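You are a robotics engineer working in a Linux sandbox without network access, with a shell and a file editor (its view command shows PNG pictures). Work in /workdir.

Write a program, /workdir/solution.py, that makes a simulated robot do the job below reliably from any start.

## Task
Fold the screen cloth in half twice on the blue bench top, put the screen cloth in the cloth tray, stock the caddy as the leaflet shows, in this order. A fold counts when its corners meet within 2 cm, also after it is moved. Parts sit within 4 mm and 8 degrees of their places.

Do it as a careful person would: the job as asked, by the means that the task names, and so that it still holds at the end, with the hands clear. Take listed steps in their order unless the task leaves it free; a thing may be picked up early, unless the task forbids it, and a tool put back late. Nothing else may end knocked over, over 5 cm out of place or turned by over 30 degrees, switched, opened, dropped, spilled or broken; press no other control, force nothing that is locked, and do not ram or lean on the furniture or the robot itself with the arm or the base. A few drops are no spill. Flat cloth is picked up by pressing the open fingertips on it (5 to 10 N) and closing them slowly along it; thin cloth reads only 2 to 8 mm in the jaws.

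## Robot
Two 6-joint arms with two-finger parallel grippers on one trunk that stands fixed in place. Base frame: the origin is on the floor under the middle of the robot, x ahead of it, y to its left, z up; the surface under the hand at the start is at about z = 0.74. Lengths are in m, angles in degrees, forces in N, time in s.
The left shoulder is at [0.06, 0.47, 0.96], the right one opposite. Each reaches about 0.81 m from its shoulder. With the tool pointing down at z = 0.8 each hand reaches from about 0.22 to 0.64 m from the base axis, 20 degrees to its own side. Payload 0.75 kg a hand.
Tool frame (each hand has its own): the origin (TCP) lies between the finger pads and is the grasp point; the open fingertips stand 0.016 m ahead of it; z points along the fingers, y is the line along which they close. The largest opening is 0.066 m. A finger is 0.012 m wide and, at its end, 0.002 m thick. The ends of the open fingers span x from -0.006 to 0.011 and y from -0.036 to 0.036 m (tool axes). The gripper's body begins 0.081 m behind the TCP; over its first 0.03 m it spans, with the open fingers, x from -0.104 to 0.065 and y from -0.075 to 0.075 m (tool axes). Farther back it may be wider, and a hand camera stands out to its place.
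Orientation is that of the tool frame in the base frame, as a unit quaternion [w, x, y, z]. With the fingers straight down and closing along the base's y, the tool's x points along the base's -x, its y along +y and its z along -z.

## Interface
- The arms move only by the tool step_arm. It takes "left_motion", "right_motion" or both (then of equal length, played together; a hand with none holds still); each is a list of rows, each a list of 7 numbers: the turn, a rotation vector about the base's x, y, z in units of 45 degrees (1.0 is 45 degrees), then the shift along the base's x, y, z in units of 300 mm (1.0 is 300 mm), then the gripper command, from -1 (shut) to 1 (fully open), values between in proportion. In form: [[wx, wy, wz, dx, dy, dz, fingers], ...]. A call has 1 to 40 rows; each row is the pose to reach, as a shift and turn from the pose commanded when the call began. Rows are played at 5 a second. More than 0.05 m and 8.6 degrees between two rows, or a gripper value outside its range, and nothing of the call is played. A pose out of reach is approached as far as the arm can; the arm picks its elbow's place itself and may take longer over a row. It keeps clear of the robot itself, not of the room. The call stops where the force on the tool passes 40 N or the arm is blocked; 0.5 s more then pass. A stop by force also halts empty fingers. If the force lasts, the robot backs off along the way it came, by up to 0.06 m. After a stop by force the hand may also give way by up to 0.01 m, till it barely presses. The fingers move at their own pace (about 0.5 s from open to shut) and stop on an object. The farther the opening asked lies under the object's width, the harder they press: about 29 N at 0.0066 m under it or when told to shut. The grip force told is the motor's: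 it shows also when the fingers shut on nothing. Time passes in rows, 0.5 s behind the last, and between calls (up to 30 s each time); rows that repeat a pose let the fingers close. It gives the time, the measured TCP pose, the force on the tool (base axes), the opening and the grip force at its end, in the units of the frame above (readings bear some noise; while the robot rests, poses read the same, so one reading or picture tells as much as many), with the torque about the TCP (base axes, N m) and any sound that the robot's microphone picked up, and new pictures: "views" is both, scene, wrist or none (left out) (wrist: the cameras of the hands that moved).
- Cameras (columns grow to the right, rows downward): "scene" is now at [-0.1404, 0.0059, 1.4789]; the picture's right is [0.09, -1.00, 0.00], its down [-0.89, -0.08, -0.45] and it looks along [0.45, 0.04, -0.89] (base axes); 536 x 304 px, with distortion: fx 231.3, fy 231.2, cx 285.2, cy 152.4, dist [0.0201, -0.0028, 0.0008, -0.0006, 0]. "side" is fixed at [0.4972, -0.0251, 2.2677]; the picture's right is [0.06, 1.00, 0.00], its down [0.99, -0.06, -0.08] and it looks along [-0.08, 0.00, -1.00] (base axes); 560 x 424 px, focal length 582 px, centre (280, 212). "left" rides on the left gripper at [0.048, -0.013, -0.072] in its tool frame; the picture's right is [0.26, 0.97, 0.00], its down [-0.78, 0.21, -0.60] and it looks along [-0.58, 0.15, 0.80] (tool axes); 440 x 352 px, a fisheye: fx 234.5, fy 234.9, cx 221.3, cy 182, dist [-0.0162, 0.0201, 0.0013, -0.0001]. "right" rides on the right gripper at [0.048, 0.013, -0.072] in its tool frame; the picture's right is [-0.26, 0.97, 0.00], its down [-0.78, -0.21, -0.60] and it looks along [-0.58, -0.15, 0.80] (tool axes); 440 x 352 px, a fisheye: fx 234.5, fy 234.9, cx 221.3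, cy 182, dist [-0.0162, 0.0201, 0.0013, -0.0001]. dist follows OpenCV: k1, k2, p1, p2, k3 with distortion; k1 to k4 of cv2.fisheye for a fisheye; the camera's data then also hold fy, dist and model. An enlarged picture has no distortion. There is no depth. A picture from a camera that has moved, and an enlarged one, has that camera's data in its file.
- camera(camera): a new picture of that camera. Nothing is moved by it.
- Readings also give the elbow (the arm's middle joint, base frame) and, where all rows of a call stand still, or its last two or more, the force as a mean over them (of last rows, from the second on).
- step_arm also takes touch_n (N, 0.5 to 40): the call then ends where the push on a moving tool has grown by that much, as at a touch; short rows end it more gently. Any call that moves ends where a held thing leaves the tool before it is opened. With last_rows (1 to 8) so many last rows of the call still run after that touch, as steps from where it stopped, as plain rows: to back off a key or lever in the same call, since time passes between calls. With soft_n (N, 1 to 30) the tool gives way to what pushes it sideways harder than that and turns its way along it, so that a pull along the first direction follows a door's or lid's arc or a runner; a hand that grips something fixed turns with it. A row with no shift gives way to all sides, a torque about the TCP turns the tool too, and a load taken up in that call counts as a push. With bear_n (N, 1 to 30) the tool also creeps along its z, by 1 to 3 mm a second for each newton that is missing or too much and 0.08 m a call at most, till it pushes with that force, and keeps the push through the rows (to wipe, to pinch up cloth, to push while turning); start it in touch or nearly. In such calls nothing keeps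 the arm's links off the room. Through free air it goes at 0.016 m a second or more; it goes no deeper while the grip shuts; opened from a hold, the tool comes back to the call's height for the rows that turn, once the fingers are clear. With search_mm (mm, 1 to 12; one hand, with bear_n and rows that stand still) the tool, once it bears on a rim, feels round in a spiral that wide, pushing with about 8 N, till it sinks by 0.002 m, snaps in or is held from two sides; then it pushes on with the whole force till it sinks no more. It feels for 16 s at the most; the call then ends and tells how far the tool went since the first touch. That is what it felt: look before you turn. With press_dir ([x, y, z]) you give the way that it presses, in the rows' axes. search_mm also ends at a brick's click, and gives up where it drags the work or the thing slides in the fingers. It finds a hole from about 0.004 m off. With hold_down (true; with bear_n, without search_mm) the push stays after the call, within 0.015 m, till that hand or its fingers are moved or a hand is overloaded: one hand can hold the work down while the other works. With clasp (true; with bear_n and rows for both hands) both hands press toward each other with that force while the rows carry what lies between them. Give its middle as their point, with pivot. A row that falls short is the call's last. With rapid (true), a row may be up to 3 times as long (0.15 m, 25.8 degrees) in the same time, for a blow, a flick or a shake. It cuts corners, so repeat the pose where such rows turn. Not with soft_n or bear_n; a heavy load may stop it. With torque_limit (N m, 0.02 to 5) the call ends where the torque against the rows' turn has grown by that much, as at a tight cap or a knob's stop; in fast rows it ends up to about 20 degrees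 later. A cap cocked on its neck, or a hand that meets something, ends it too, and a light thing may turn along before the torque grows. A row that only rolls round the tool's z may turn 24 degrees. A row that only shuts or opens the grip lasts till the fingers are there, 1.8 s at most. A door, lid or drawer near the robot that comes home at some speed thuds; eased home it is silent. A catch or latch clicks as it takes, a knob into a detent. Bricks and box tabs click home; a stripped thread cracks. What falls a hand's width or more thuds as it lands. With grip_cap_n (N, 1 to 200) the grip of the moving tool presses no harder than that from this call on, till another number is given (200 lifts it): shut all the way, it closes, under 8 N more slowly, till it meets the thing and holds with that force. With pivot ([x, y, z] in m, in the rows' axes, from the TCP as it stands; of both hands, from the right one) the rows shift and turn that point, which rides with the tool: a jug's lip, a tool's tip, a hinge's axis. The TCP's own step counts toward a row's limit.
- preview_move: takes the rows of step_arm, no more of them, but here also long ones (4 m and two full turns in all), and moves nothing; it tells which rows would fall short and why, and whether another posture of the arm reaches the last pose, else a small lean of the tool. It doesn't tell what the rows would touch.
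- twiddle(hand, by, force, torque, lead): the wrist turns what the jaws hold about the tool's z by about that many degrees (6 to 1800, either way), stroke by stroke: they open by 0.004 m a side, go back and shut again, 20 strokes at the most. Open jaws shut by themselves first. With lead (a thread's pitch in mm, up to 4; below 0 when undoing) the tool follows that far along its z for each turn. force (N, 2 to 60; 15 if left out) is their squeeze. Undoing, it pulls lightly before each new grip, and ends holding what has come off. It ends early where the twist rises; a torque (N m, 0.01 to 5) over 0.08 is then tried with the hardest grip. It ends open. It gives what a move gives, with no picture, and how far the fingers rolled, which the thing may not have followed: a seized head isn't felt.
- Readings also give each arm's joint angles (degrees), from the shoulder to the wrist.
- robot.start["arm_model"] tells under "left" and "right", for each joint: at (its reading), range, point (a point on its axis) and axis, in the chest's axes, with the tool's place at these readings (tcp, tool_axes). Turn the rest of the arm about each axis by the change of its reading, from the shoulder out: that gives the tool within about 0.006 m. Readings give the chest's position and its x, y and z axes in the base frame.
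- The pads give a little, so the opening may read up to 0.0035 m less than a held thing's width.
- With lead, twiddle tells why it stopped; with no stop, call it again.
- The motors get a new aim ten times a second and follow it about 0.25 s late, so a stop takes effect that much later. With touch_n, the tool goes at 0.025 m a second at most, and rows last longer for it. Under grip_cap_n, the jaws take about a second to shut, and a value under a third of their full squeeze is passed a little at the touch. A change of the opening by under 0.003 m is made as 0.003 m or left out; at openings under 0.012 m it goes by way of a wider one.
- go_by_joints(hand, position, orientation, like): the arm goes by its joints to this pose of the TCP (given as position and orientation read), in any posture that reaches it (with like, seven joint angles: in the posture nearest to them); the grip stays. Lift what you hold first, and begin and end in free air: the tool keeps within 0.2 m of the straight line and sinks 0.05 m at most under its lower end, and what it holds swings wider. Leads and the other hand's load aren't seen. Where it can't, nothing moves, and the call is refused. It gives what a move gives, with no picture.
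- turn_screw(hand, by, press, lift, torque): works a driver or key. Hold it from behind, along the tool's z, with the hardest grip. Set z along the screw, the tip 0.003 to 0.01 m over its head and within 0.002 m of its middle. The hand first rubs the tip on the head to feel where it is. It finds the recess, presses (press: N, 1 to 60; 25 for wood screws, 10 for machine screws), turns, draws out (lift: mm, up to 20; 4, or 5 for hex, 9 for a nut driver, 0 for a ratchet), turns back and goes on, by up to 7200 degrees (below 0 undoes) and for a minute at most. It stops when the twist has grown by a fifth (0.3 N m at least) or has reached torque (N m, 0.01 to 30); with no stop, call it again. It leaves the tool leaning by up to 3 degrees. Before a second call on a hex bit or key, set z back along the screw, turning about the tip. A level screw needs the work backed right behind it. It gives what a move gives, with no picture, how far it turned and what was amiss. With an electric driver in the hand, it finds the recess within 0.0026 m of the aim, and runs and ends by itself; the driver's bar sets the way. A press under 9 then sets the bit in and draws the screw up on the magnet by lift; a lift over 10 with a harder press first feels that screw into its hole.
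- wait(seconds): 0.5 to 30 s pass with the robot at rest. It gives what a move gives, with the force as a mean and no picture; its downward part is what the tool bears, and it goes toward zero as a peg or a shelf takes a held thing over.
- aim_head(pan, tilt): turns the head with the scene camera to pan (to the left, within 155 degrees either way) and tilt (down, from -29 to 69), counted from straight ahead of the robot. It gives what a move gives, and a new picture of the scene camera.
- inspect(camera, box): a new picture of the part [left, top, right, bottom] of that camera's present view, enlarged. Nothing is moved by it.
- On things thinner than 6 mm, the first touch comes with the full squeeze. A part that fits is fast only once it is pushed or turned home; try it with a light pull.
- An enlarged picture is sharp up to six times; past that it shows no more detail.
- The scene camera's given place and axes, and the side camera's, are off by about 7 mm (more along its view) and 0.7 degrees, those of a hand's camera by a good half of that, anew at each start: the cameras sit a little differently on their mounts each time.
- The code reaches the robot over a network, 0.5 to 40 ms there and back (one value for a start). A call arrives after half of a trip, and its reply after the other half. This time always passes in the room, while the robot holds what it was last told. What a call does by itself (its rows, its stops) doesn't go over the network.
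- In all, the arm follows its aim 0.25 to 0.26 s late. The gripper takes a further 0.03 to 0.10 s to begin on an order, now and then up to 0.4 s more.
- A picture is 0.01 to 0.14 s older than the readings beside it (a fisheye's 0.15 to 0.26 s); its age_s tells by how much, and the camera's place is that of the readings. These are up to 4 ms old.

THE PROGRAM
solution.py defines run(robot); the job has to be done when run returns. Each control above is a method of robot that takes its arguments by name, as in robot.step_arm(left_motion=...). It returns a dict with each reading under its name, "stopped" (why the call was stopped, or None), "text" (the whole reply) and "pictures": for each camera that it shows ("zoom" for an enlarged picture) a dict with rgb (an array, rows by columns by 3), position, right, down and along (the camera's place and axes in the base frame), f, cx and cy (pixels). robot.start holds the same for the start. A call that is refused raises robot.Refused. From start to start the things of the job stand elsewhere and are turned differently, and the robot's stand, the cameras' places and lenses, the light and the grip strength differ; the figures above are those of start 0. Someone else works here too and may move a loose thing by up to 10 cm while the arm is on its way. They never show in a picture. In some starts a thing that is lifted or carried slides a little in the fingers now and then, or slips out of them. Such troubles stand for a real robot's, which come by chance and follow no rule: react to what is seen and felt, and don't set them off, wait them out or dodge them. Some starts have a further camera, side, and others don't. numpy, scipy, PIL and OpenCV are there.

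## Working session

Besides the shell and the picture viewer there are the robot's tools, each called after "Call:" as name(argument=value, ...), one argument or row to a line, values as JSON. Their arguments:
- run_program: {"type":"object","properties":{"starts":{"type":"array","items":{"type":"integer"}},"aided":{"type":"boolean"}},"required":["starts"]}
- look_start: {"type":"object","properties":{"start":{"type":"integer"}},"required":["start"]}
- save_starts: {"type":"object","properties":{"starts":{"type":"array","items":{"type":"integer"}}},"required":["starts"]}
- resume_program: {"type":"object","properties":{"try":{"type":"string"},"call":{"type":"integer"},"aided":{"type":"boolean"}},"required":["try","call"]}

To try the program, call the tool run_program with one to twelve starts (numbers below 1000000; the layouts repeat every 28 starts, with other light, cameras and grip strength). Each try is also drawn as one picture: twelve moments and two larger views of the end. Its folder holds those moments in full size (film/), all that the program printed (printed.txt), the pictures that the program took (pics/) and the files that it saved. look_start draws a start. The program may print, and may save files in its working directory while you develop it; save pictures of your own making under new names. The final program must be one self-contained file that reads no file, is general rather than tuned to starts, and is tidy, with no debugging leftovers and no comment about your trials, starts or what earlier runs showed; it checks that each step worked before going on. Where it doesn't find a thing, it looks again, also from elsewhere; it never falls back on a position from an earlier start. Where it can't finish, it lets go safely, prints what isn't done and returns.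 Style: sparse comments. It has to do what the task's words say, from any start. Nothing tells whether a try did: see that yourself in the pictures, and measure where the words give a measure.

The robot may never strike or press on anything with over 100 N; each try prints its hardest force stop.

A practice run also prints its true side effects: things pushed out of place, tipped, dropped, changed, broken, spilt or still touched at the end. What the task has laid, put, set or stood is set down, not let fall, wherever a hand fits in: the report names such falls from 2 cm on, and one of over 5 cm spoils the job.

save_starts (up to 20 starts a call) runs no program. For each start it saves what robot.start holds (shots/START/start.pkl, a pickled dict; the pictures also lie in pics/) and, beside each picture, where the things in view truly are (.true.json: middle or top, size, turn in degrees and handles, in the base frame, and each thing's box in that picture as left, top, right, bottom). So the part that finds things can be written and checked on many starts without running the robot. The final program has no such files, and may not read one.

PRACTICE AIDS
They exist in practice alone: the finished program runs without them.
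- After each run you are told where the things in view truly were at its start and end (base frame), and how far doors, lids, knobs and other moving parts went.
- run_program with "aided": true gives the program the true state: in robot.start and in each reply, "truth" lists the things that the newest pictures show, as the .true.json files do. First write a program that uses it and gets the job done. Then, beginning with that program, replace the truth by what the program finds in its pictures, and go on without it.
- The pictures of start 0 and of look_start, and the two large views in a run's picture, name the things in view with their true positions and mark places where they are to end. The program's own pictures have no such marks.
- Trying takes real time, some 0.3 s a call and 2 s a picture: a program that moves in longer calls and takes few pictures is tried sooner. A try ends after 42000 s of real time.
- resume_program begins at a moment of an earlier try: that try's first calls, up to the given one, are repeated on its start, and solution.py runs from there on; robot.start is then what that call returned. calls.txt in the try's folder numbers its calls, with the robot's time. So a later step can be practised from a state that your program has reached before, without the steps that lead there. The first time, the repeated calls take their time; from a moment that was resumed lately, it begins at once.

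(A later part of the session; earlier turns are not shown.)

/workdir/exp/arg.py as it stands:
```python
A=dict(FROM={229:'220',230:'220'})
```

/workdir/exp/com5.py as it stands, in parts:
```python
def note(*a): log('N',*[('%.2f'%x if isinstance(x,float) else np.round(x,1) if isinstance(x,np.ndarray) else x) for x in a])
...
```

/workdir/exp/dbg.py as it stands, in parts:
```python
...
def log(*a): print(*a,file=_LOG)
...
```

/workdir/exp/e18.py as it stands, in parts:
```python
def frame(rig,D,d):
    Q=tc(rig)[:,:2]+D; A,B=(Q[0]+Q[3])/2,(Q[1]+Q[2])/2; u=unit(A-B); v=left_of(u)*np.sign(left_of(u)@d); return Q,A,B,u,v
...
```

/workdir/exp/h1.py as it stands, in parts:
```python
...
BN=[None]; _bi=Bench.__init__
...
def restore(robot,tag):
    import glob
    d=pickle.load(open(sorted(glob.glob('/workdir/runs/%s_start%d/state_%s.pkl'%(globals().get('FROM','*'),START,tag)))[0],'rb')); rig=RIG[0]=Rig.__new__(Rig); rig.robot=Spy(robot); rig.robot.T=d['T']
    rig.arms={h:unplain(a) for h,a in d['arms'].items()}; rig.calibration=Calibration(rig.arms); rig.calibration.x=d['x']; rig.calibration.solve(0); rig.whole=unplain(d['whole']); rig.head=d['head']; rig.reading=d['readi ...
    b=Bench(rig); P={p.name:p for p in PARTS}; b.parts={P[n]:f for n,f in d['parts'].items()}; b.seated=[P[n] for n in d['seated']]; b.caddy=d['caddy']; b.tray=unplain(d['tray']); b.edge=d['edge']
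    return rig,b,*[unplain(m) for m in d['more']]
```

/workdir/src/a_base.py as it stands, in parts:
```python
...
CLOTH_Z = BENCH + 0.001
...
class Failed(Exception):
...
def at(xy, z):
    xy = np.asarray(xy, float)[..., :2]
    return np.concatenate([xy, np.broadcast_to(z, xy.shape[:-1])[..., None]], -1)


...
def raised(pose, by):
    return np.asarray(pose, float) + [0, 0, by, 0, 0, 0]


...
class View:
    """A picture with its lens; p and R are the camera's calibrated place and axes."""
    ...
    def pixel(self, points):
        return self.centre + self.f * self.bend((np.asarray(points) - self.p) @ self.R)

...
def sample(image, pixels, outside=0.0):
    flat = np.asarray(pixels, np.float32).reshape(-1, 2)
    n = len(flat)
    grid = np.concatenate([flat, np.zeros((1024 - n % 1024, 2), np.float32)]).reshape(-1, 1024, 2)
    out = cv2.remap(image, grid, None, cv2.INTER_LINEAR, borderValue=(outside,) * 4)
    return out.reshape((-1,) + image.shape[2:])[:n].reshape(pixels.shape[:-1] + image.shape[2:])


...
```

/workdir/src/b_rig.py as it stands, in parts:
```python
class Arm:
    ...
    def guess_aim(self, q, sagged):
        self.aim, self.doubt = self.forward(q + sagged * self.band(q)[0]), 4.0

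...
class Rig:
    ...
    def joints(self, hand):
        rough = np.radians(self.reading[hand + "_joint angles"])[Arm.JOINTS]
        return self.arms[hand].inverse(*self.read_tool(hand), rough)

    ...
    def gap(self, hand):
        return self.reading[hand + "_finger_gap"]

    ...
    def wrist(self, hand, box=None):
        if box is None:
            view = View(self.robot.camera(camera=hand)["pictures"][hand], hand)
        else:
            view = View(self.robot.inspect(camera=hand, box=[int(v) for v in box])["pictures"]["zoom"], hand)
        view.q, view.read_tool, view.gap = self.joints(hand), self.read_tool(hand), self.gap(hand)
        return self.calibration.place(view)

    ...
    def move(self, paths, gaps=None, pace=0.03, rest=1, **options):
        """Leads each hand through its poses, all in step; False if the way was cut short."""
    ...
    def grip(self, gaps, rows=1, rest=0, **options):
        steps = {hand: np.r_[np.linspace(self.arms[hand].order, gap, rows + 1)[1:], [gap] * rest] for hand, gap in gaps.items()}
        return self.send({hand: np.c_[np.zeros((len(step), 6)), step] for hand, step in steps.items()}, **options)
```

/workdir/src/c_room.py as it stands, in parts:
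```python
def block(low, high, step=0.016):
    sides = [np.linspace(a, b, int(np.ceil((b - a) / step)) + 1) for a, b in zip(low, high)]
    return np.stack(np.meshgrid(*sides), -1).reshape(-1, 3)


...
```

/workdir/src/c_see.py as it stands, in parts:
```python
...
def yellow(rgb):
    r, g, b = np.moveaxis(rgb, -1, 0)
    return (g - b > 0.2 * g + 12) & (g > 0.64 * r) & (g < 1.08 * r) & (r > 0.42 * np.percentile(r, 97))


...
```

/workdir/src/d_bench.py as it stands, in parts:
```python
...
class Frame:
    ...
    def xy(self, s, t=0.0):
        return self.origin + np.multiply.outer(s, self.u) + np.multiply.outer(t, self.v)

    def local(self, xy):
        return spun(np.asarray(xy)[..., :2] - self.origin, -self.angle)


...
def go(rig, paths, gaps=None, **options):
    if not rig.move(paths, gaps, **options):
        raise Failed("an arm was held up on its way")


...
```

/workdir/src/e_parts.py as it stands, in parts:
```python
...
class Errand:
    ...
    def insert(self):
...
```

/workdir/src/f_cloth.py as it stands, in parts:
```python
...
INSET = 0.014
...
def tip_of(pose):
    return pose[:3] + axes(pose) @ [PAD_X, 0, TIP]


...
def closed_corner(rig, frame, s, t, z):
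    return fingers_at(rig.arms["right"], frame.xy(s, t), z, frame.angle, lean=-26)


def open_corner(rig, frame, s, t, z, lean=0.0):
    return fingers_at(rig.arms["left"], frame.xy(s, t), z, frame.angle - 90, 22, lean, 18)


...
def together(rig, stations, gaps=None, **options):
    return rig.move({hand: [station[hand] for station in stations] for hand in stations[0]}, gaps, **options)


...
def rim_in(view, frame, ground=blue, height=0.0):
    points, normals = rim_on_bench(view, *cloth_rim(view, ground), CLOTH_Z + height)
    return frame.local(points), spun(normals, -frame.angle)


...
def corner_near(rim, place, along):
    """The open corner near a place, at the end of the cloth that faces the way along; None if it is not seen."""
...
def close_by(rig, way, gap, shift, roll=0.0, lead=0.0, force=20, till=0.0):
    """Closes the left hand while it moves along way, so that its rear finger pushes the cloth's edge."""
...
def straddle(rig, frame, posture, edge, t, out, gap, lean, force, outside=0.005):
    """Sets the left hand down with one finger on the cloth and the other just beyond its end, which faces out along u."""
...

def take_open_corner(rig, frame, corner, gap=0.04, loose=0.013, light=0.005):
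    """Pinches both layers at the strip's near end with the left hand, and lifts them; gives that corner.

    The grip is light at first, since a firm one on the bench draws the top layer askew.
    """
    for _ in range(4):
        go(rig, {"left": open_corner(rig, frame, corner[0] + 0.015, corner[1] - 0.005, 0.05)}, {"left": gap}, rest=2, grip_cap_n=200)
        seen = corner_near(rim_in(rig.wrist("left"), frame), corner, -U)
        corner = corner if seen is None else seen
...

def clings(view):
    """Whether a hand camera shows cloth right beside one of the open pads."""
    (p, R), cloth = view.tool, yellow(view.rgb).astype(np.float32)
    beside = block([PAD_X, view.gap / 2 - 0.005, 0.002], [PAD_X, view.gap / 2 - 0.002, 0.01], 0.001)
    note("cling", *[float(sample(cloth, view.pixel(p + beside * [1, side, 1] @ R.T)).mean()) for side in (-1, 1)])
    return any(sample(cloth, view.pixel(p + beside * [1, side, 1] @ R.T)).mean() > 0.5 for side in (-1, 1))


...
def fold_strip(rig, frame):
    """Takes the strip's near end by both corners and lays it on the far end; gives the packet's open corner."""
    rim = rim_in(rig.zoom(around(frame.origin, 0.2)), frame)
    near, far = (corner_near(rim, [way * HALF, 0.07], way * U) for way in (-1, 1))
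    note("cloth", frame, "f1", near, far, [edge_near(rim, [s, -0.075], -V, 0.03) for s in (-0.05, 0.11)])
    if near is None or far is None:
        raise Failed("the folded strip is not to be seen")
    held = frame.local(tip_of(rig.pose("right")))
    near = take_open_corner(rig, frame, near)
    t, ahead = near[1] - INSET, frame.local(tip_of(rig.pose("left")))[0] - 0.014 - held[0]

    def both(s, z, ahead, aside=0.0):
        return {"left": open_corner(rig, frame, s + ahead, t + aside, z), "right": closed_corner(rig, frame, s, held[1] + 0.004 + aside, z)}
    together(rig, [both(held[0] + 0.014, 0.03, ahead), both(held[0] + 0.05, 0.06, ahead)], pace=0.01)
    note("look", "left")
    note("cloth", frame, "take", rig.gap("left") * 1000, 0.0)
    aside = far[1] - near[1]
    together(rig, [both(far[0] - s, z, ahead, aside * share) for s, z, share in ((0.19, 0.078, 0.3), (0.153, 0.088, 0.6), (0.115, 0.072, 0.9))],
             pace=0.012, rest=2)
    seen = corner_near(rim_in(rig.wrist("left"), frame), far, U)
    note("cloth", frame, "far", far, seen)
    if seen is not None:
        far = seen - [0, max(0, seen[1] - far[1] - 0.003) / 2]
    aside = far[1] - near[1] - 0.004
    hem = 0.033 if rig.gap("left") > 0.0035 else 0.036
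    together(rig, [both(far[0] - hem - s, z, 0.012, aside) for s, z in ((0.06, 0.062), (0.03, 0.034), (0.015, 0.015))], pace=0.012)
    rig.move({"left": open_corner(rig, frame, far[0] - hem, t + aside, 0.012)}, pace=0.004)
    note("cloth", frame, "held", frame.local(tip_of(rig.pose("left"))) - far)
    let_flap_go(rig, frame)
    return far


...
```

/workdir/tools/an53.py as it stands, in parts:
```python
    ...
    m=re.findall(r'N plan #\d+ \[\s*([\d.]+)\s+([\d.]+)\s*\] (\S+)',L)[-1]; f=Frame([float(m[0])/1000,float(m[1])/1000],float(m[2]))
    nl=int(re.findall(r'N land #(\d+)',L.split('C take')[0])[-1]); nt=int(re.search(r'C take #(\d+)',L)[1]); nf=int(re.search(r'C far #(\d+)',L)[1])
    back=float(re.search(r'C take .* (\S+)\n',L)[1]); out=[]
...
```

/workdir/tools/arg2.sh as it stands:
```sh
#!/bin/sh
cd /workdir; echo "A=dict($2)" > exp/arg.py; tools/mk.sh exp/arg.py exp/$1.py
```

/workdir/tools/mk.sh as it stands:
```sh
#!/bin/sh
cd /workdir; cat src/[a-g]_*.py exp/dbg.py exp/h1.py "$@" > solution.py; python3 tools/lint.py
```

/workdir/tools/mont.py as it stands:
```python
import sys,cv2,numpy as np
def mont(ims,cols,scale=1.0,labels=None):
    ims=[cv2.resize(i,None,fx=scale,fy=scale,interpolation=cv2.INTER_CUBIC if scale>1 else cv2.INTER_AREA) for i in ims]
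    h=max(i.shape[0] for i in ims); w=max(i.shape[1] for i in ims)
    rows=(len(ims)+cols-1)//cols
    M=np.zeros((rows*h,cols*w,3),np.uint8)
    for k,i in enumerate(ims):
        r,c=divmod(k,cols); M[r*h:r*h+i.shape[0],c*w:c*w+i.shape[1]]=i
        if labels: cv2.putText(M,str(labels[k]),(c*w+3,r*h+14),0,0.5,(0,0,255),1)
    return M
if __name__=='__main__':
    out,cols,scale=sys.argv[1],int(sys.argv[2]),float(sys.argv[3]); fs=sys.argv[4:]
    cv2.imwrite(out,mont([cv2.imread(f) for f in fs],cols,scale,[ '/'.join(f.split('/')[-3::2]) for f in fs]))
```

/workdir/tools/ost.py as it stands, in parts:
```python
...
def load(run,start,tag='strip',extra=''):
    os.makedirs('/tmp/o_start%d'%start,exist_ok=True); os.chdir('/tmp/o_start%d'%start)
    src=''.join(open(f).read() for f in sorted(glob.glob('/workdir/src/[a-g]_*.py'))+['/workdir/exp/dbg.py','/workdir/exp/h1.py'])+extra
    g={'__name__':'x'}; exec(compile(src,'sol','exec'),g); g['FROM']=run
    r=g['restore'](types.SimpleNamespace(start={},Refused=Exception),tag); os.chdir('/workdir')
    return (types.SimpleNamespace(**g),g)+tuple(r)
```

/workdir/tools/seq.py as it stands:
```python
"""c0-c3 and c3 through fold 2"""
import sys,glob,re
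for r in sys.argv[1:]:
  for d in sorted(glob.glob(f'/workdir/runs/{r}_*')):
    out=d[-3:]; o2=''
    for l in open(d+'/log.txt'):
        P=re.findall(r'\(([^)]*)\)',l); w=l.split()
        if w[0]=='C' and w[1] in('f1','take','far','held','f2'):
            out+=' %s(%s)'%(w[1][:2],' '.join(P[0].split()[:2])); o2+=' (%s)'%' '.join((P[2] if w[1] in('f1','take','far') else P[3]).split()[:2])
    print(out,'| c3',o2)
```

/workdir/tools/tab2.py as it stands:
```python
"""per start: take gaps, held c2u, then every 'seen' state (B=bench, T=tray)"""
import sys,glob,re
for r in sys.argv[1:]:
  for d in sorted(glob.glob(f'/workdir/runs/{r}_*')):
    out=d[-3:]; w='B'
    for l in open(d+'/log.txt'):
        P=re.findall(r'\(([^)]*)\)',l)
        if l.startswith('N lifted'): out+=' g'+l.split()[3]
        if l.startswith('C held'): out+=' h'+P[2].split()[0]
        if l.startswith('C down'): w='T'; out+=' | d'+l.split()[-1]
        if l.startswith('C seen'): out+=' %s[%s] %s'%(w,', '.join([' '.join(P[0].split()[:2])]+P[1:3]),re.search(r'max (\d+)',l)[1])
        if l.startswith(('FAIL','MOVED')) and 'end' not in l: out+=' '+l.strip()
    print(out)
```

```bash
cd /workdir && python3 tools/tab2.py 238; python3 tools/seq.py 238 | cut -d'|' -f1; grep -h -E "^R " runs/238_*/log.txt | cut -c1-40; grep -v -E "^(P |N rings|N others)" runs/238_start471/log.txt | cut -c1-170 | tail -42
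```

```text
430 g10.5 g8.1 h-29 B[3 7, 12 5 10, 6 0 15] 16 | d3.9 T[2 5, 7 -1 10, -3 -1 15] 15
431 g4.3 h-30 B[2 9, 6 4 12, 1 3 15] 15 | d10.5 T[3 6, 3 2 11, -8 7 15] 18
459 g4.8 h-34 B[-1 11, 4 7 12, -4 4 15] 16 | d10.1 T[1 7, 4 3 12, -12 7 14] 20 T[2 7, 4 4 12, -12 6 11] 17 T[-10 8, 1 3 4, -1 -3 11] 17
460 g3.6 h-30 B[-3 10, 12 4 11, 9 2 11] 19 | d5.4 T[-3 9, -1 9 9, -5 11 9] 15
463 g2.7 h-34 B[1 8, 8 1 4, 5 -2 8] 13 | d9.9 T[2 7, 5 1 4, -7 7 6] 14
466 g4.0 h-33 B[-2 11, 4 9 12, -2 7 15] 17 | d9.6 T[1 9, 1 11 11, -13 12 15] 23 T[1 9, 3 11 10, -10 12 10] 19
467 g4.4 h-30 B[2 7, 12 6 10, 5 4 14] 17 | d10.1 T[2 6, 5 7 10, -10 11 14] 20 T[-1 4, 3 -0 8, -9 2 8] 12
468 g2.9 h-32 B[3 8, 11 7 3, 5 2 13] 14 | d4.6 T[3 6, 6 5 3, -0 2 12] 12
469 g2.9 h-29 B[3 12, 10 8 3, 1 3 16] 18 | d3.8 T[2 10, 6 4 3, -3 3 16] 17
470 g4.7 h-33 B[1 9, 13 9 9, 11 5 10] 18 | d4.0 T[1 4, 12 5 11, 12 3 12] 17
471 g7.8 h-143 B[3 5, 10 -2 11, -136 -49 15] 154 | d5.9 T[4 3, 4 2 10, -130 -69 15] 152
472 g7.6 h-31 B[2 8, 7 3 10, -0 2 15] 15 | d3.9 T[3 4, 5 1 10, -2 1 15] 15
430 f1(3 8) f1(3 7) f1(3 7) ta(3 7) fa(3 7) he(3 8) f2(3 7) 
431 f1(4 8) f1(2 9) ta(2 9) fa(2 9) he(1 9) f2(2 9) 
459 f1(4 6) f1(-1 10) ta(-1 10) fa(-1 10) he(-1 10) f2(-1 10) 
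460 f1(2 7) f1(-2 10) ta(-3 10) fa(-3 10) he(-3 10) f2(-3 10) 
463 f1(7 5) f1(1 8) ta(1 8) fa(1 8) he(1 9) f2(1 9) 
466 f1(7 6) f1(4 7) ta(-1 11) fa(-1 11) he(-1 11) f2(-1 11) 
467 f1(4 6) f1(4 6) ta(2 7) fa(2 7) he(2 7) f2(2 7) 
468 f1(4 8) f1(4 8) ta(4 8) fa(3 8) he(3 8) f2(3 8) 
469 f1(7 9) f1(4 12) ta(4 12) fa(4 12) he(4 11) f2(4 12) 
470 f1(4 7) f1(-0 10) ta(-0 9) fa(-0 9) he(-0 9) f2(-0 9) 
471 f1(4 4) f1(3 5) ta(3 5) fa(3 5) he(3 5) f2(3 5) 
472 f1(4 6) f1(1 7) ta(1 7) fa(1 7) he(2 7) f2(2 7) 
R cloth max 15 xy 10 off (-4 23 4) | par
R cloth max 18 xy 12 off (-3 7 4) | part
R cloth max 17 xy 14 off (1 25 4) | part
R cloth max 15 xy 12 off (-1 12 4) | par
R cloth max 14 xy 13 off (-2 9 4) | part
R cloth max 19 xy 16 off (-5 16 4) | par
R cloth max 12 xy 12 off (0 -3 4) | part
R cloth max 12 xy 8 off (0 19 4) | parts
R cloth max 17 xy 10 off (-2 22 4) | par
R cloth max 17 xy 13 off (-5 18 5) | par
R cloth max 152 xy 152 off (-2 13 5) | p
R cloth max 15 xy 7 off (-3 23 4) | part
N --- #34 swab tube [50.7  0. ] 12.0 12.0
N gap #39 24.9 20.9
N plan #49 [411.  117.8] -1.6 15.6 []
N down #61 [1.6 0.7] [-0.3  1.9]
STOP call 62 stopped in row 3 (left hand): the held thing left the tool; the commanded pose is now the measured one
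N pinch #73 [0.0031, 0.0042] [1.2 0.4] [0.7 0.7] 9.0 2.0
N hang #76 (141 -5 41) (142 -3 40) (-150 16 55) (-150 9 45)
N laid #78 [0.0028, 0.0025]
C f1 #82 (4 4 2) (3 4 2) c3,c2 (146 67) (-152 66) [-151.5   71.5] [151.8  72.3] [nan 2.6]
N near #85 [-152.4   69.5]
SAVE strip 86
N land #91 [-5.4  4.6] None 4.4 2.9
C f1 #92 (3 5 1) (-2 4 12) c3,c2 (145 67) (-124 63) 11.5
N closed #95 10.9
N firm #96 9.0
N again #98 8.4
N lifted #101 7.8 0.0
C take #103 (3 5 1) (66 32 71) c3,c2 (145 67) (-142 35) 7.8 0.0
C far #106 (3 5 1) (88 82 83) c3,c2 (145 67) (-52 -11) [151.8  72.3] [149.   71.7]
C held #109 (3 5 1) (-32 -0 23) (-143 -59 14) max 160 top 29 c3 (145 67 0) [-33.2 -17.3]
N cling #114 0.0 0.0
C f2 #118 (3 5 2) (1 -2 19) (-137 -48 15) max 150 top 40 c3 (145 67 0) 
C tap #125 (3 5 2) (5 -1 16) (-137 -48 15) max 150 top 40 c3 (145 67 0) 
C first #129 (3 5 2) (5 -1 16) (-137 -48 15) max 150 top 40 c3 (145 67 0) [149.8  73. ] [-0.8 -6.8]
C tap #135 (3 5 2) (10 -2 11) (-136 -49 15) max 154 top 40 c3 (145 68 0) 
C seen #139 (3 5 2) (10 -2 11) (-136 -49 15) max 154 top 40 c3 (145 68 0) [153.5  73.5] [-0.2 -7.5] 4.5 3.8
SAVE packet 141
N tray #143 [-1.  0.] 0.23600000000000007
N packet #145 [ 3.  -0.4] [152.6 151.4] -1.0
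N crease #148 1.7
N land #153 [-9.8 -5.5] -13.8 2.2 -5.3
C land #153 (3 5 2) (9 -2 11) (-130 -50 17) max 148 top 40 c3 (66 68 0) 
C hold #155 (3 5 2) (10 -2 11) (-108 -62 22) max 133 top 40 c3 (70 69 0) [-41.1   4.1] 13.2
C down #158 (4 3 2) (3 2 12) (-98 -65 32) max 126 top 41 c3 (67 73 4) 5.9
N tray #163 [-1.  0.] 0.23600000000000007
N packet #165 [1.1 0.1] [160.9 151.6] 3.2
SAVE tray 166
C first #169 (4 3 2) (3 2 11) (-130 -69 15) max 152 top 43 c3 (67 73 4) [73.8 78.3] [-0.8 -1.8]
C tap #175 (4 3 2) (4 2 10) (-130 -69 15) max 152 top 43 c3 (67 73 4) 
C seen #179 (4 3 2) (4 2 10) (-130 -69 15) max 152 top 43 c3 (67 73 4) [73.5 79.3] [-0.5 -2. ] 2.7 3.3
FAILED #181 end
R cloth max 152 xy 152 off (-2 13 5) | parts true [-216.5 -102.1] z-29 t0 true [-122.9   96.2] z-29 t0 true [ -13.6 -255.7] z-29 t0 true [-213.5  115.5] z-29 t0 true [-21
```

```bash
cd /workdir && grep -E "closed|firm|again|lifted|C take|C f1" runs/238_start{430,472}/log.txt | cut -c15-150; ls runs/238_start471/s_09* runs/238_start471/s_10*; python3 tools/mont.py v/a.png 3 1 runs/238_start471/s_091l.png runs/238_start471/s_101l.png runs/238_start471/s_102l.png runs/238_start471/s_105l.png runs/238_start471/s_103z.png runs/238_start471/s_145z.png
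```

```text
430/log.txt:C f1 #71 (3 8 1) (2 4 2) c3,c2 (151 59) (-147 68) [-147.5   72.4] [155.4  68.9] [nan  3.]
430/log.txt:C f1 #83 (3 7 1) (-3 1 17) c3,c2 (151 60) (-123 67) 13.2
430/log.txt:N closed #86 11.7
430/log.txt:N firm #87 11.1
430/log.txt:N again #89 9.3
430/log.txt:N lifted #92 10.5 1.0
430/log.txt:C f1 #105 (3 7 1) (-4 5 14) c3,c2 (151 60) (-119 66) 11.4
430/log.txt:N closed #108 8.1
430/log.txt:N lifted #111 8.1 0.0
430/log.txt:C take #113 (3 7 1) (-2 5 16) c3,c2 (151 60) (-69 67) 7.5 0.0
472/log.txt:C f1 #56 (4 6 1) (3 3 2) c3,c2 (144 65) (-155 65) [-153.4   70.1] [149.4  73. ] [ nan -0.2]
472/log.txt:C f1 #66 (1 7 1) (-3 2 13) c3,c2 (144 66) (-127 64) 11.5
472/log.txt:N closed #69 11.8
472/log.txt:N firm #70 7.6
472/log.txt:N lifted #73 7.6 0.0
472/log.txt:C take #75 (1 7 1) (-2 2 17) c3,c2 (144 66) (-77 65) 7.6 0.0
runs/238_start471/s_091l.png
runs/238_start471/s_093z.png
runs/238_start471/s_101l.png
runs/238_start471/s_103l.png
runs/238_start471/s_104z.png
runs/238_start471/s_106l.png
runs/238_start471/s_107z.png[ WARN:0@0.014] global loadsave.cpp:275 findDecoder imread_('runs/238_start471/s_102l.png'): can't open/read file: check file path/integrity
[ WARN:0@0.014] global loadsave.cpp:275 findDecoder imread_('runs/238_start471/s_105l.png'): can't open/read file: check file path/integrity
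[ WARN:0@0.014] global loadsave.cpp:275 findDecoder imread_('runs/238_start471/s_103z.png'): can't open/read file: check file path/integrity
Traceback (most recent call last):
  File "/workdir/tools/mont.py", line 13, in <module>
    cv2.imwrite(out,mont([cv2.imread(f) for f in fs],cols,scale,[ '/'.join(f.split('/')[-3::2]) for f in fs]))
                    ~~~~^^^^^^^^^^^^^^^^^^^^^^^^^^^^^^^^^^^^^^^^^^^^^^^^^^^^^^^^^^^^^^^^^^^^^^^^^^^^^^^^^^^^^
  File "/workdir/tools/mont.py", line 3, in mont
    ims=[cv2.resize(i,None,fx=scale,fy=scale,interpolation=cv2.INTER_CUBIC if scale>1 else cv2.INTER_AREA) for i in ims]
         ~~~~~~~~~~^^^^^^^^^^^^^^^^^^^^^^^^^^^^^^^^^^^^^^^^^^^^^^^^^^^^^^^^^^^^^^^^^^^^^^^^^^^^^^^^^^^^^^^
cv2.error: OpenCV(4.12.0) /io/opencv/modules/imgproc/src/resize.cpp:4208: error: (-215:Assertion failed) !ssize.empty() in function 'resize'
```

View /workdir/v/a.png

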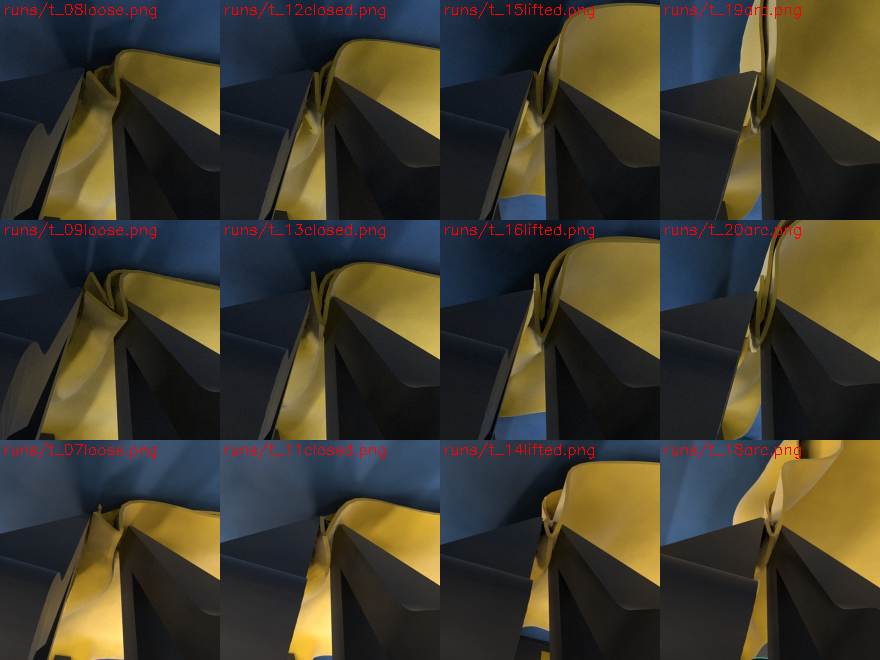

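```bash
cd /workdir && ls runs/238_start430/s_1[01]*l.png runs/238_start472/s_07*l.png; python3 tools/mont.py v/a.png 3 0.9 runs/238_start471/s_{101l,103l,106l}.png runs/238_start472/s_07{3,5,8}l.png runs/238_start430/s_11{1,3,6}l.png
```

```text
runs/238_start430/s_104l.png
runs/238_start430/s_111l.png
runs/238_start430/s_113l.png
runs/238_start430/s_116l.png
runs/238_start472/s_073l.png
runs/238_start472/s_075l.png
runs/238_start472/s_078l.png
```

View /workdir/v/a.png

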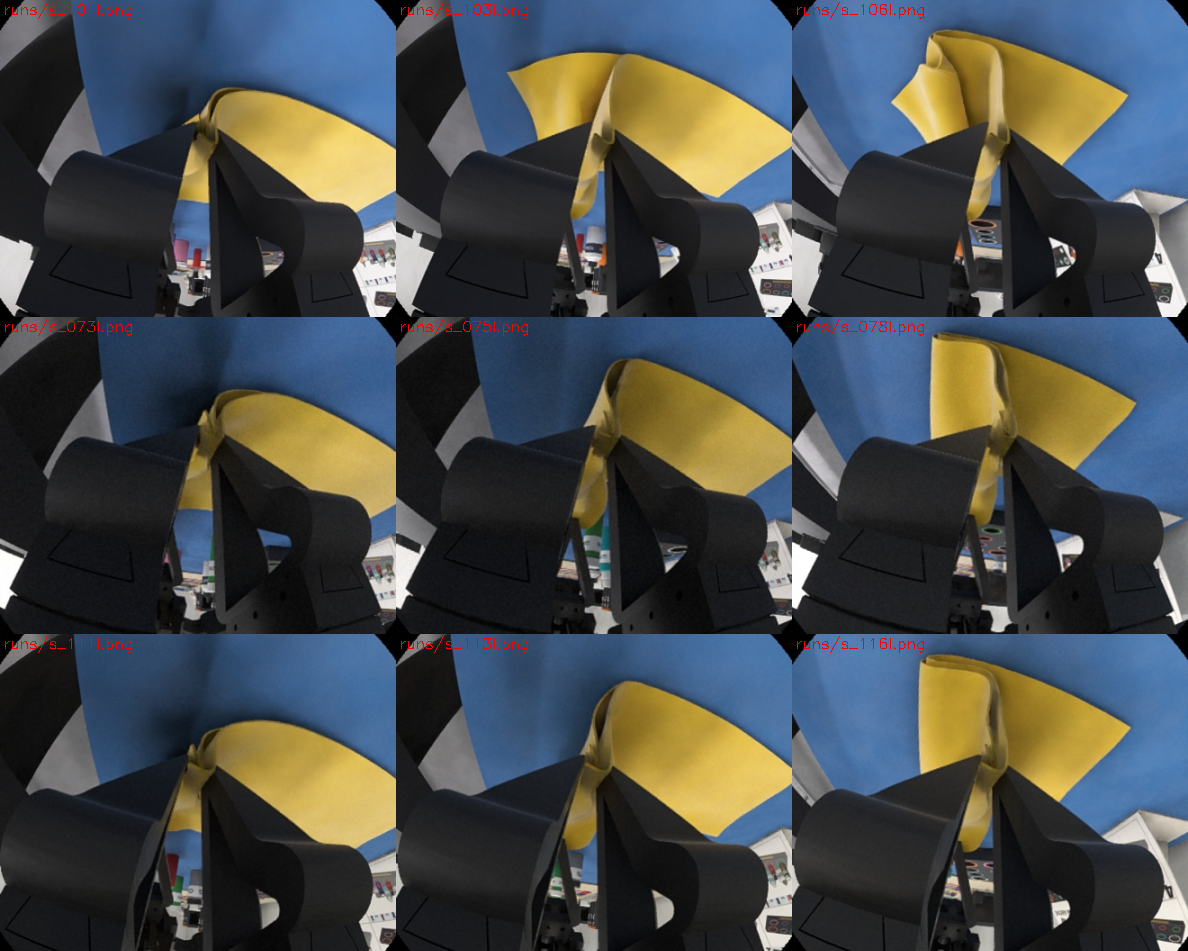

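```bash
cd /workdir && cat tools/ost.py; cat > /tmp/ll.py <<'E'
import sys,glob,re,pickle
sys.path.insert(0,'/workdir/tools')
exec(open('/workdir/tools/ost.py').read())
E
grep -n "def sample" -A8 src/*.py | head -30
```

```text
"""offline: load(run,start,tag) -> namespace g, rig, bench, more"""
import glob,os,types,sys
def load(run,start,tag='strip',extra=''):
    os.makedirs('/tmp/o_start%d'%start,exist_ok=True); os.chdir('/tmp/o_start%d'%start)
    src=''.join(open(f).read() for f in sorted(glob.glob('/workdir/src/[a-g]_*.py'))+['/workdir/exp/dbg.py','/workdir/exp/h1.py'])+extra
    g={'__name__':'x'}; exec(compile(src,'sol','exec'),g); g['FROM']=run
    r=g['restore'](types.SimpleNamespace(start={},Refused=Exception),tag); os.chdir('/workdir')
    return (types.SimpleNamespace(**g),g)+tuple(r)
src/a_base.py:150:def sample(image, pixels, outside=0.0):
src/a_base.py-151-    flat = np.asarray(pixels, np.float32).reshape(-1, 2)
src/a_base.py-152-    n = len(flat)
src/a_base.py-153-    grid = np.concatenate([flat, np.zeros((1024 - n % 1024, 2), np.float32)]).reshape(-1, 1024, 2)
src/a_base.py-154-    out = cv2.remap(image, grid, None, cv2.INTER_LINEAR, borderValue=(outside,) * 4)
src/a_base.py-155-    return out.reshape((-1,) + image.shape[2:])[:n].reshape(pixels.shape[:-1] + image.shape[2:])
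src/a_base.py-156-
src/a_base.py-157-
src/a_base.py-158-def blur(image, sigma):
```

```bash
cd /workdir && cat > /tmp/ll.py <<'E'
import sys,glob,re,pickle
import numpy as np, cv2
exec(open('/workdir/tools/ost.py').read())
ims=[]
for d in sorted(glob.glob('/workdir/runs/238_*')):
    st=int(d[-3:]); S,g,rig,bench,frame,corner=load('238',st)
    n=int(re.search(r'C take #(\d+)',open(d+'/log.txt').read())[1])
    k=pickle.load(open(d+'/k_%03dl.pkl'%n,'rb')); v=S.View.__new__(S.View); v.__dict__.update(k['view']); v.rgb=v.rgb.astype(np.float32)
    P=corner+np.stack(np.meshgrid(np.arange(-0.03,0.09,0.0005),np.arange(0.03,-0.09,-0.0005)),-1)
    im=S.sample(v.rgb,v.pixel(S.at(frame.xy(P[...,0],P[...,1]),S.CLOTH_Z))).astype(np.uint8)[...,::-1].copy()
    for a in range(60,240,20): cv2.line(im,(a,0),(a,239),(255,255,255),1); cv2.line(im,(0,a),(239,a),(255,255,255),1)
    cv2.putText(im,str(st),(3,15),0,0.5,(0,0,255),2); ims.append(im)
cv2.imwrite('/workdir/v/a.png',np.vstack([np.hstack(ims[i:i+4]) for i in range(0,12,4)]))
E
python3 /tmp/ll.py
```

```text
(no output)
```

View /workdir/v/a.png

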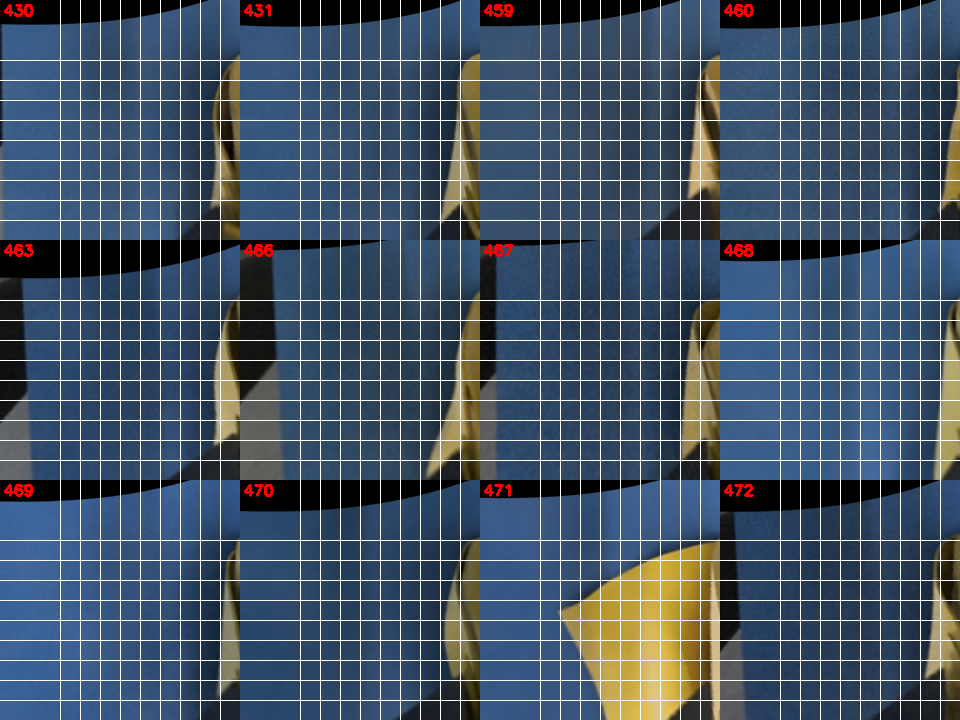

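```bash
cd /workdir && python3 - <<'E'
s=open('src/f_cloth.py').read()
a=s.index('def take_open_corner'); b=s.index('def clings')
s=s[:a]+'''def pinch_open_corner(rig, frame, corner, gap=0.04, loose=0.013, light=0.005):
    """Pinches both layers at the strip's near end with the left hand, and lifts them; gives that corner and the place of the hold.

    The grip is light at first, since a firm one on the bench draws the top layer askew.
    """
    go(rig, {"left": open_corner(rig, frame, corner[0] + 0.015, corner[1] - 0.005, 0.05)}, {"left": gap}, rest=2, grip_cap_n=200)
    seen = corner_near(rim_in(rig.wrist("left"), frame), corner, -U)
    corner = corner if seen is None else seen
    note("near", corner * 1000)
    straddle(rig, frame, open_corner, corner[0], corner[1] - INSET, -1, gap, 2.7, 8)
    close_by(rig, frame.u, gap, (gap - loose) / 2, lead=0.004, till=loose)
    note("cloth", frame, "f1", rig.gap("left") * 1000)
    pose = raised(rig.pose("left"), 0.003)
    rig.move({"left": pose}, pace=0.002)
    rig.move({"left": pose + [*0.004 * frame.u, 0, 0, 0, 0]}, {"left": light}, pace=0.002, rest=5, grip_cap_n=4)
    note("closed", rig.gap("left") * 1000)
    if rig.gap("left") > 0.0083:
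        rig.grip({"left": light}, rest=3, grip_cap_n=20)
        note("firm", rig.gap("left") * 1000)
    if rig.gap("left") > 0.0083:
        rig.grip({"left": rig.gap("left") + 0.006}, rest=1)
        rig.grip({"left": 0.0}, rest=2, grip_cap_n=200)
        note("again", rig.gap("left") * 1000)
    s, t = frame.local(tip_of(rig.pose("left"))) - [0.005, 0]
    for _ in range(3):
        if rig.move({"left": open_corner(rig, frame, s + 0.014, t, 0.028)}, pace=0.01):
            break
    rig.grip({"left": 0.0}, rest=4, grip_cap_n=20)
    note("lifted", rig.gap("left") * 1000)
    return corner, np.array([s, t])


def at_corners(rig, frame, holds, z):
    return {"left": open_corner(rig, frame, *holds[0], z), "right": closed_corner(rig, frame, *holds[1], z)}


def raise_end(rig, frame, corner):
    """Raises the strip's near end by both corners; gives the open corner and the places of the two holds as they lay."""
    held = frame.local(tip_of(rig.pose("right")))
    for _ in range(4):
        corner, hold = pinch_open_corner(rig, frame, corner)
        holds = np.array([hold, held + 0.004 * V])
        if 0.0015 < rig.gap("left") < 0.009:
            low, high = (at_corners(rig, frame, holds + s * U, z) for s, z in ((0.014, 0.03), (0.05, 0.06)))
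            together(rig, [low, high], pace=0.01, rest=2)
            view, bared = rig.wrist("left"), corner + block([0.04, -0.05, 0], [0.06, -0.025, 0], 0.003)[:, :2]
            left_lying = sample(yellow(view.rgb).astype(np.float32), view.pixel(at(frame.xy(*bared.T), CLOTH_Z))).mean()
            note("cloth", frame, "take", rig.gap("left") * 1000, float(left_lying))
            if left_lying < 0.4:
                return corner, holds
            together(rig, [low], pace=0.01)
        rig.move({"left": open_corner(rig, frame, *hold + 0.003 * U, 0.008), "right": closed_corner(rig, frame, *held, 0.013)}, pace=0.008)
        rig.move({"left": open_corner(rig, frame, *hold - 0.012 * U, 0.008)}, {"left": 0.04}, pace=0.004, grip_cap_n=200)
        note("cloth", frame, "f1", 0.0)
    raise Failed("the strip's end could not be pinched")


'''+s[b:]
a=s.index('    held = frame.local(tip_of(rig.pose("right")))\n    near = take'); b=s.index('    seen = corner_near(rim_in(rig.wrist("left"), frame), far, U)')
s=s[:a]+'''    note("save", "strip", None, frame, near)
    near, holds = raise_end(rig, frame, near)
    length, aside = far[0] - holds[1, 0], far[1] - near[1]
    together(rig, [at_corners(rig, frame, holds + [length - s, aside * share], z)
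                   for s, z, share in ((0.19, 0.078, 0.3), (0.153, 0.088, 0.6), (0.115, 0.072, 0.9))], pace=0.012, rest=2)
'''+s[b:]
a=s.index('    aside = far[1] - near[1] - 0.004'); b=s.index('    note("cloth", frame, "held"')
s=s[:a]+'''    hem = 0.033 if rig.gap("left") > 0.0035 else 0.036
    ends = np.c_[far[0] - hem + np.array([0.012, 0]), holds[:, 1] + far[1] - near[1] - 0.004]
    together(rig, [at_corners(rig, frame, ends - s * U, z) for s, z in ((0.06, 0.062), (0.03, 0.034), (0.015, 0.015))], pace=0.012)
    rig.move({"left": open_corner(rig, frame, far[0] - hem, ends[0, 1], 0.012)}, pace=0.004)
'''+s[b:]
open('src/f_cloth.py','w').write(s)
E
cat > exp/e74.py <<'E'
FROM=A.get('FROM','238')
def run(robot):
    rig,bench,frame,corner=restore(robot,'strip'); BN[0]=bench
    try:
        raise_end(rig,frame,corner)
    except Failed as e: note("FAILED",e)
E
tools/arg2.sh e74 ""; sed -n '/^def fold_strip/,/^def flatten/p' src/f_cloth.py
```

```text
def fold_strip(rig, frame):
    """Takes the strip's near end by both corners and lays it on the far end; gives the packet's open corner."""
    rim = rim_in(rig.zoom(around(frame.origin, 0.2)), frame)
    near, far = (corner_near(rim, [way * HALF, 0.07], way * U) for way in (-1, 1))
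    note("cloth", frame, "f1", near, far, [edge_near(rim, [s, -0.075], -V, 0.03) for s in (-0.05, 0.11)])
    if near is None or far is None:
        raise Failed("the folded strip is not to be seen")
    note("save", "strip", None, frame, near)
    near, holds = raise_end(rig, frame, near)
    length, aside = far[0] - holds[1, 0], far[1] - near[1]
    together(rig, [at_corners(rig, frame, holds + [length - s, aside * share], z)
                   for s, z, share in ((0.19, 0.078, 0.3), (0.153, 0.088, 0.6), (0.115, 0.072, 0.9))], pace=0.012, rest=2)
    seen = corner_near(rim_in(rig.wrist("left"), frame), far, U)
    note("cloth", frame, "far", far, seen)
    if seen is not None:
        far = seen - [0, max(0, seen[1] - far[1] - 0.003) / 2]
    hem = 0.033 if rig.gap("left") > 0.0035 else 0.036
    ends = np.c_[far[0] - hem + np.array([0.012, 0]), holds[:, 1] + far[1] - near[1] - 0.004]
    together(rig, [at_corners(rig, frame, ends - s * U, z) for s, z in ((0.06, 0.062), (0.03, 0.034), (0.015, 0.015))], pace=0.012)
    rig.move({"left": open_corner(rig, frame, far[0] - hem, ends[0, 1], 0.012)}, pace=0.004)
    note("cloth", frame, "held", frame.local(tip_of(rig.pose("left"))) - far)
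    let_flap_go(rig, frame)
    return far


def flatten(rig, frame, floor, corner, sweep=0.0):
```

Call:
resume_program(
  try="238_start471",
  call=86,
  aided=true,
)

```text
start 471: the program ran to its end; ended at 184 s after 17 calls; force stops 0; side effects: cs cloth is still touched; picture: runs/239_start471/film.png
truly, at the start (base frame, m): screen cloth middle [0.463, 0.1, 0.741], its own corners [[0.305, 0.24, 0.741], [0.322, -0.057, 0.741], [0.62, -0.035, 0.742], [0.601, 0.253, 0.741]], 100% lying open; blue bench top top [0.585, 0.075, 0.74], turned -90.0 degrees; cloth tray inside top [0.435, 0.41, 0.744], turned -90.0 degrees; cleaning caddy middle [0.56, -0.219, 0.754], turned 105.0 degrees; solvent bottle middle [0.43, -0.216, 0.793], turned 84.0 degrees; screen spray middle [0.321, -0.357, 0.794], turned -140.0 degrees; finger cot tube middle [0.31, -0.087, 0.775], turned 83.0 degrees; air blower middle [0.494, -0.399, 0.794], turned 152.0 degrees; swab tube middle [0.383, -0.084, 0.783], turned 72.0 degrees; lens brush middle [0.408, -0.307, 0.78], turned 135.0 degrees; inspection torch middle [0.321, -0.161, 0.782], turned -132.0 degrees; sticker tub middle [0.354, -0.228, 0.769], turned 41.0 degrees; cloth tray middle [0.435, 0.41, 0.752], turned -90.0 degrees; leaflet middle [0.817, -0.163, 0.873], turned -88.0 degrees
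truly, at the end (base frame, m): screen cloth middle [0.429, 0.119, 0.754], its own corners [[0.569, 0.185, 0.742], [0.347, 0.186, 0.803], [0.347, 0.183, 0.798], [0.566, 0.18, 0.741]], 42% lying open; blue bench top top [0.585, 0.075, 0.74], turned -90.0 degrees; cloth tray inside top [0.435, 0.41, 0.744], turned -90.0 degrees; cleaning caddy middle [0.56, -0.219, 0.754], turned 105.0 degrees; solvent bottle middle [0.43, -0.216, 0.793], turned 84.0 degrees; screen spray middle [0.321, -0.357, 0.794], turned -140.0 degrees; finger cot tube middle [0.31, -0.087, 0.775], turned 83.0 degrees; air blower middle [0.494, -0.399, 0.794], turned 152.0 degrees; swab tube middle [0.277, -0.274, 0.783], turned 64.0 degrees; lens brush middle [0.408, -0.307, 0.78], turned 135.0 degrees; inspection torch middle [0.321, -0.161, 0.782], turned -132.0 degrees; sticker tub middle [0.354, -0.228, 0.769], turned 41.0 degrees; cloth tray middle [0.435, 0.41, 0.752], turned -90.0 degrees
```

```bash
cd /workdir && cut -c1-150 runs/239_*/log.txt
```

```text
N near #2 [-152.7   69.4]
N land #8 [-5.1  4.9] -5.8 4.6 2.9
C f1 #9 (3 5 1) (-3 4 10) c3,c2 (145 67) (-125 64) 12.0
N closed #12 6.2
N lifted #14 5.3
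C take #16 (3 5 1) (-0 3 5) c3,c2 (145 67) (-74 62) 5.3 0.0
```

```bash
cd /workdir && cat > exp/e75.py <<'E'
FROM='238'
def run(robot):
    rig,bench,frame,corner=restore(robot,'strip'); BN[0]=bench
    held=frame.local(tip_of(rig.pose("right")))
    rig.reading=dict(robot.start)
    for h,a in rig.arms.items(): a.guess_aim(rig.joints(h),1); a.order=0.0
    hold=frame.local(tip_of(rig.pose("left")))-[0.05,0]; holds=np.array([hold,held+0.004*V])
    together(rig,[at_corners(rig,frame,holds+0.014*U,0.03)],pace=0.01); note("cloth", frame, "f1", 0.0); note('look','left')
    rig.move({"left": open_corner(rig, frame, *hold + 0.003 * U, 0.008), "right": closed_corner(rig, frame, *held, 0.013)}, pace=0.008); note("cloth", frame, "f1", 0.0); note('look','left')
    rig.move({"left": open_corner(rig, frame, *hold - 0.012 * U, 0.008)}, {"left": 0.04}, pace=0.004, grip_cap_n=200)
    note("cloth", frame, "f1", 0.0)
    try:
        raise_end(rig,frame,corner)
    except Failed as e: note("FAILED",e)
E
tools/arg2.sh e75 ""
```

```text
(no output)
```

Call:
resume_program(
  try="238_start471",
  call=104,
  aided=true,
)

```text
start 471: the program ran to its end; ended at 207 s after 24 calls; force stops 0; side effects: cs cloth is still touched; picture: runs/240_start471/film.png
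truly, at the start (base frame, m): screen cloth middle [0.463, 0.1, 0.741], its own corners [[0.305, 0.24, 0.741], [0.322, -0.057, 0.741], [0.62, -0.035, 0.742], [0.601, 0.253, 0.741]], 100% lying open; blue bench top top [0.585, 0.075, 0.74], turned -90.0 degrees; cloth tray inside top [0.435, 0.41, 0.744], turned -90.0 degrees; cleaning caddy middle [0.56, -0.219, 0.754], turned 105.0 degrees; solvent bottle middle [0.43, -0.216, 0.793], turned 84.0 degrees; screen spray middle [0.321, -0.357, 0.794], turned -140.0 degrees; finger cot tube middle [0.31, -0.087, 0.775], turned 83.0 degrees; air blower middle [0.494, -0.399, 0.794], turned 152.0 degrees; swab tube middle [0.383, -0.084, 0.783], turned 72.0 degrees; lens brush middle [0.408, -0.307, 0.78], turned 135.0 degrees; inspection torch middle [0.321, -0.161, 0.782], turned -132.0 degrees; sticker tub middle [0.354, -0.228, 0.769], turned 41.0 degrees; cloth tray middle [0.435, 0.41, 0.752], turned -90.0 degrees; leaflet middle [0.817, -0.163, 0.873], turned -88.0 degrees
truly, at the end (base frame, m): screen cloth middle [0.429, 0.119, 0.754], its own corners [[0.566, 0.187, 0.742], [0.352, 0.185, 0.802], [0.352, 0.18, 0.797], [0.565, 0.181, 0.741]], 40% lying open; blue bench top top [0.585, 0.075, 0.74], turned -90.0 degrees; cloth tray inside top [0.435, 0.41, 0.744], turned -90.0 degrees; cleaning caddy middle [0.56, -0.219, 0.754], turned 105.0 degrees; solvent bottle middle [0.43, -0.216, 0.793], turned 84.0 degrees; screen spray middle [0.321, -0.357, 0.794], turned -140.0 degrees; finger cot tube middle [0.31, -0.087, 0.775], turned 83.0 degrees; air blower middle [0.494, -0.399, 0.794], turned 152.0 degrees; swab tube middle [0.277, -0.274, 0.783], turned 64.0 degrees; lens brush middle [0.408, -0.307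, 0.78], turned 135.0 degrees; inspection torch middle [0.321, -0.161, 0.782], turned -132.0 degrees; sticker tub middle [0.354, -0.228, 0.769], turned 41.0 degrees; cloth tray middle [0.435, 0.41, 0.752], turned -90.0 degrees
```

```bash
cd /workdir && cut -c1-150 runs/240_*/log.txt; python3 tools/mont.py v/a.png 3 0.8 runs/240_*/s_*l.png
```

```text
C f1 #1 (3 5 1) (42 6 47) c3,c2 (145 67) (-150 60) 0.0
C f1 #4 (3 5 1) (27 6 20) c3,c2 (145 67) (-149 63) 0.0
C f1 #7 (3 5 1) (2 4 5) c3,c2 (145 67) (-149 63) 0.0
N near #10 [-150.5   66.3]
N land #15 [-5.7  4.2] -5.6 4.5 3.0
C f1 #16 (1 6 1) (-2 6 3) c3,c2 (144 68) (-122 60) 13.4
N closed #19 6.7
N lifted #21 4.5
C take #23 (1 6 1) (-0 5 5) c3,c2 (144 68) (-69 60) 4.5 0.0
```

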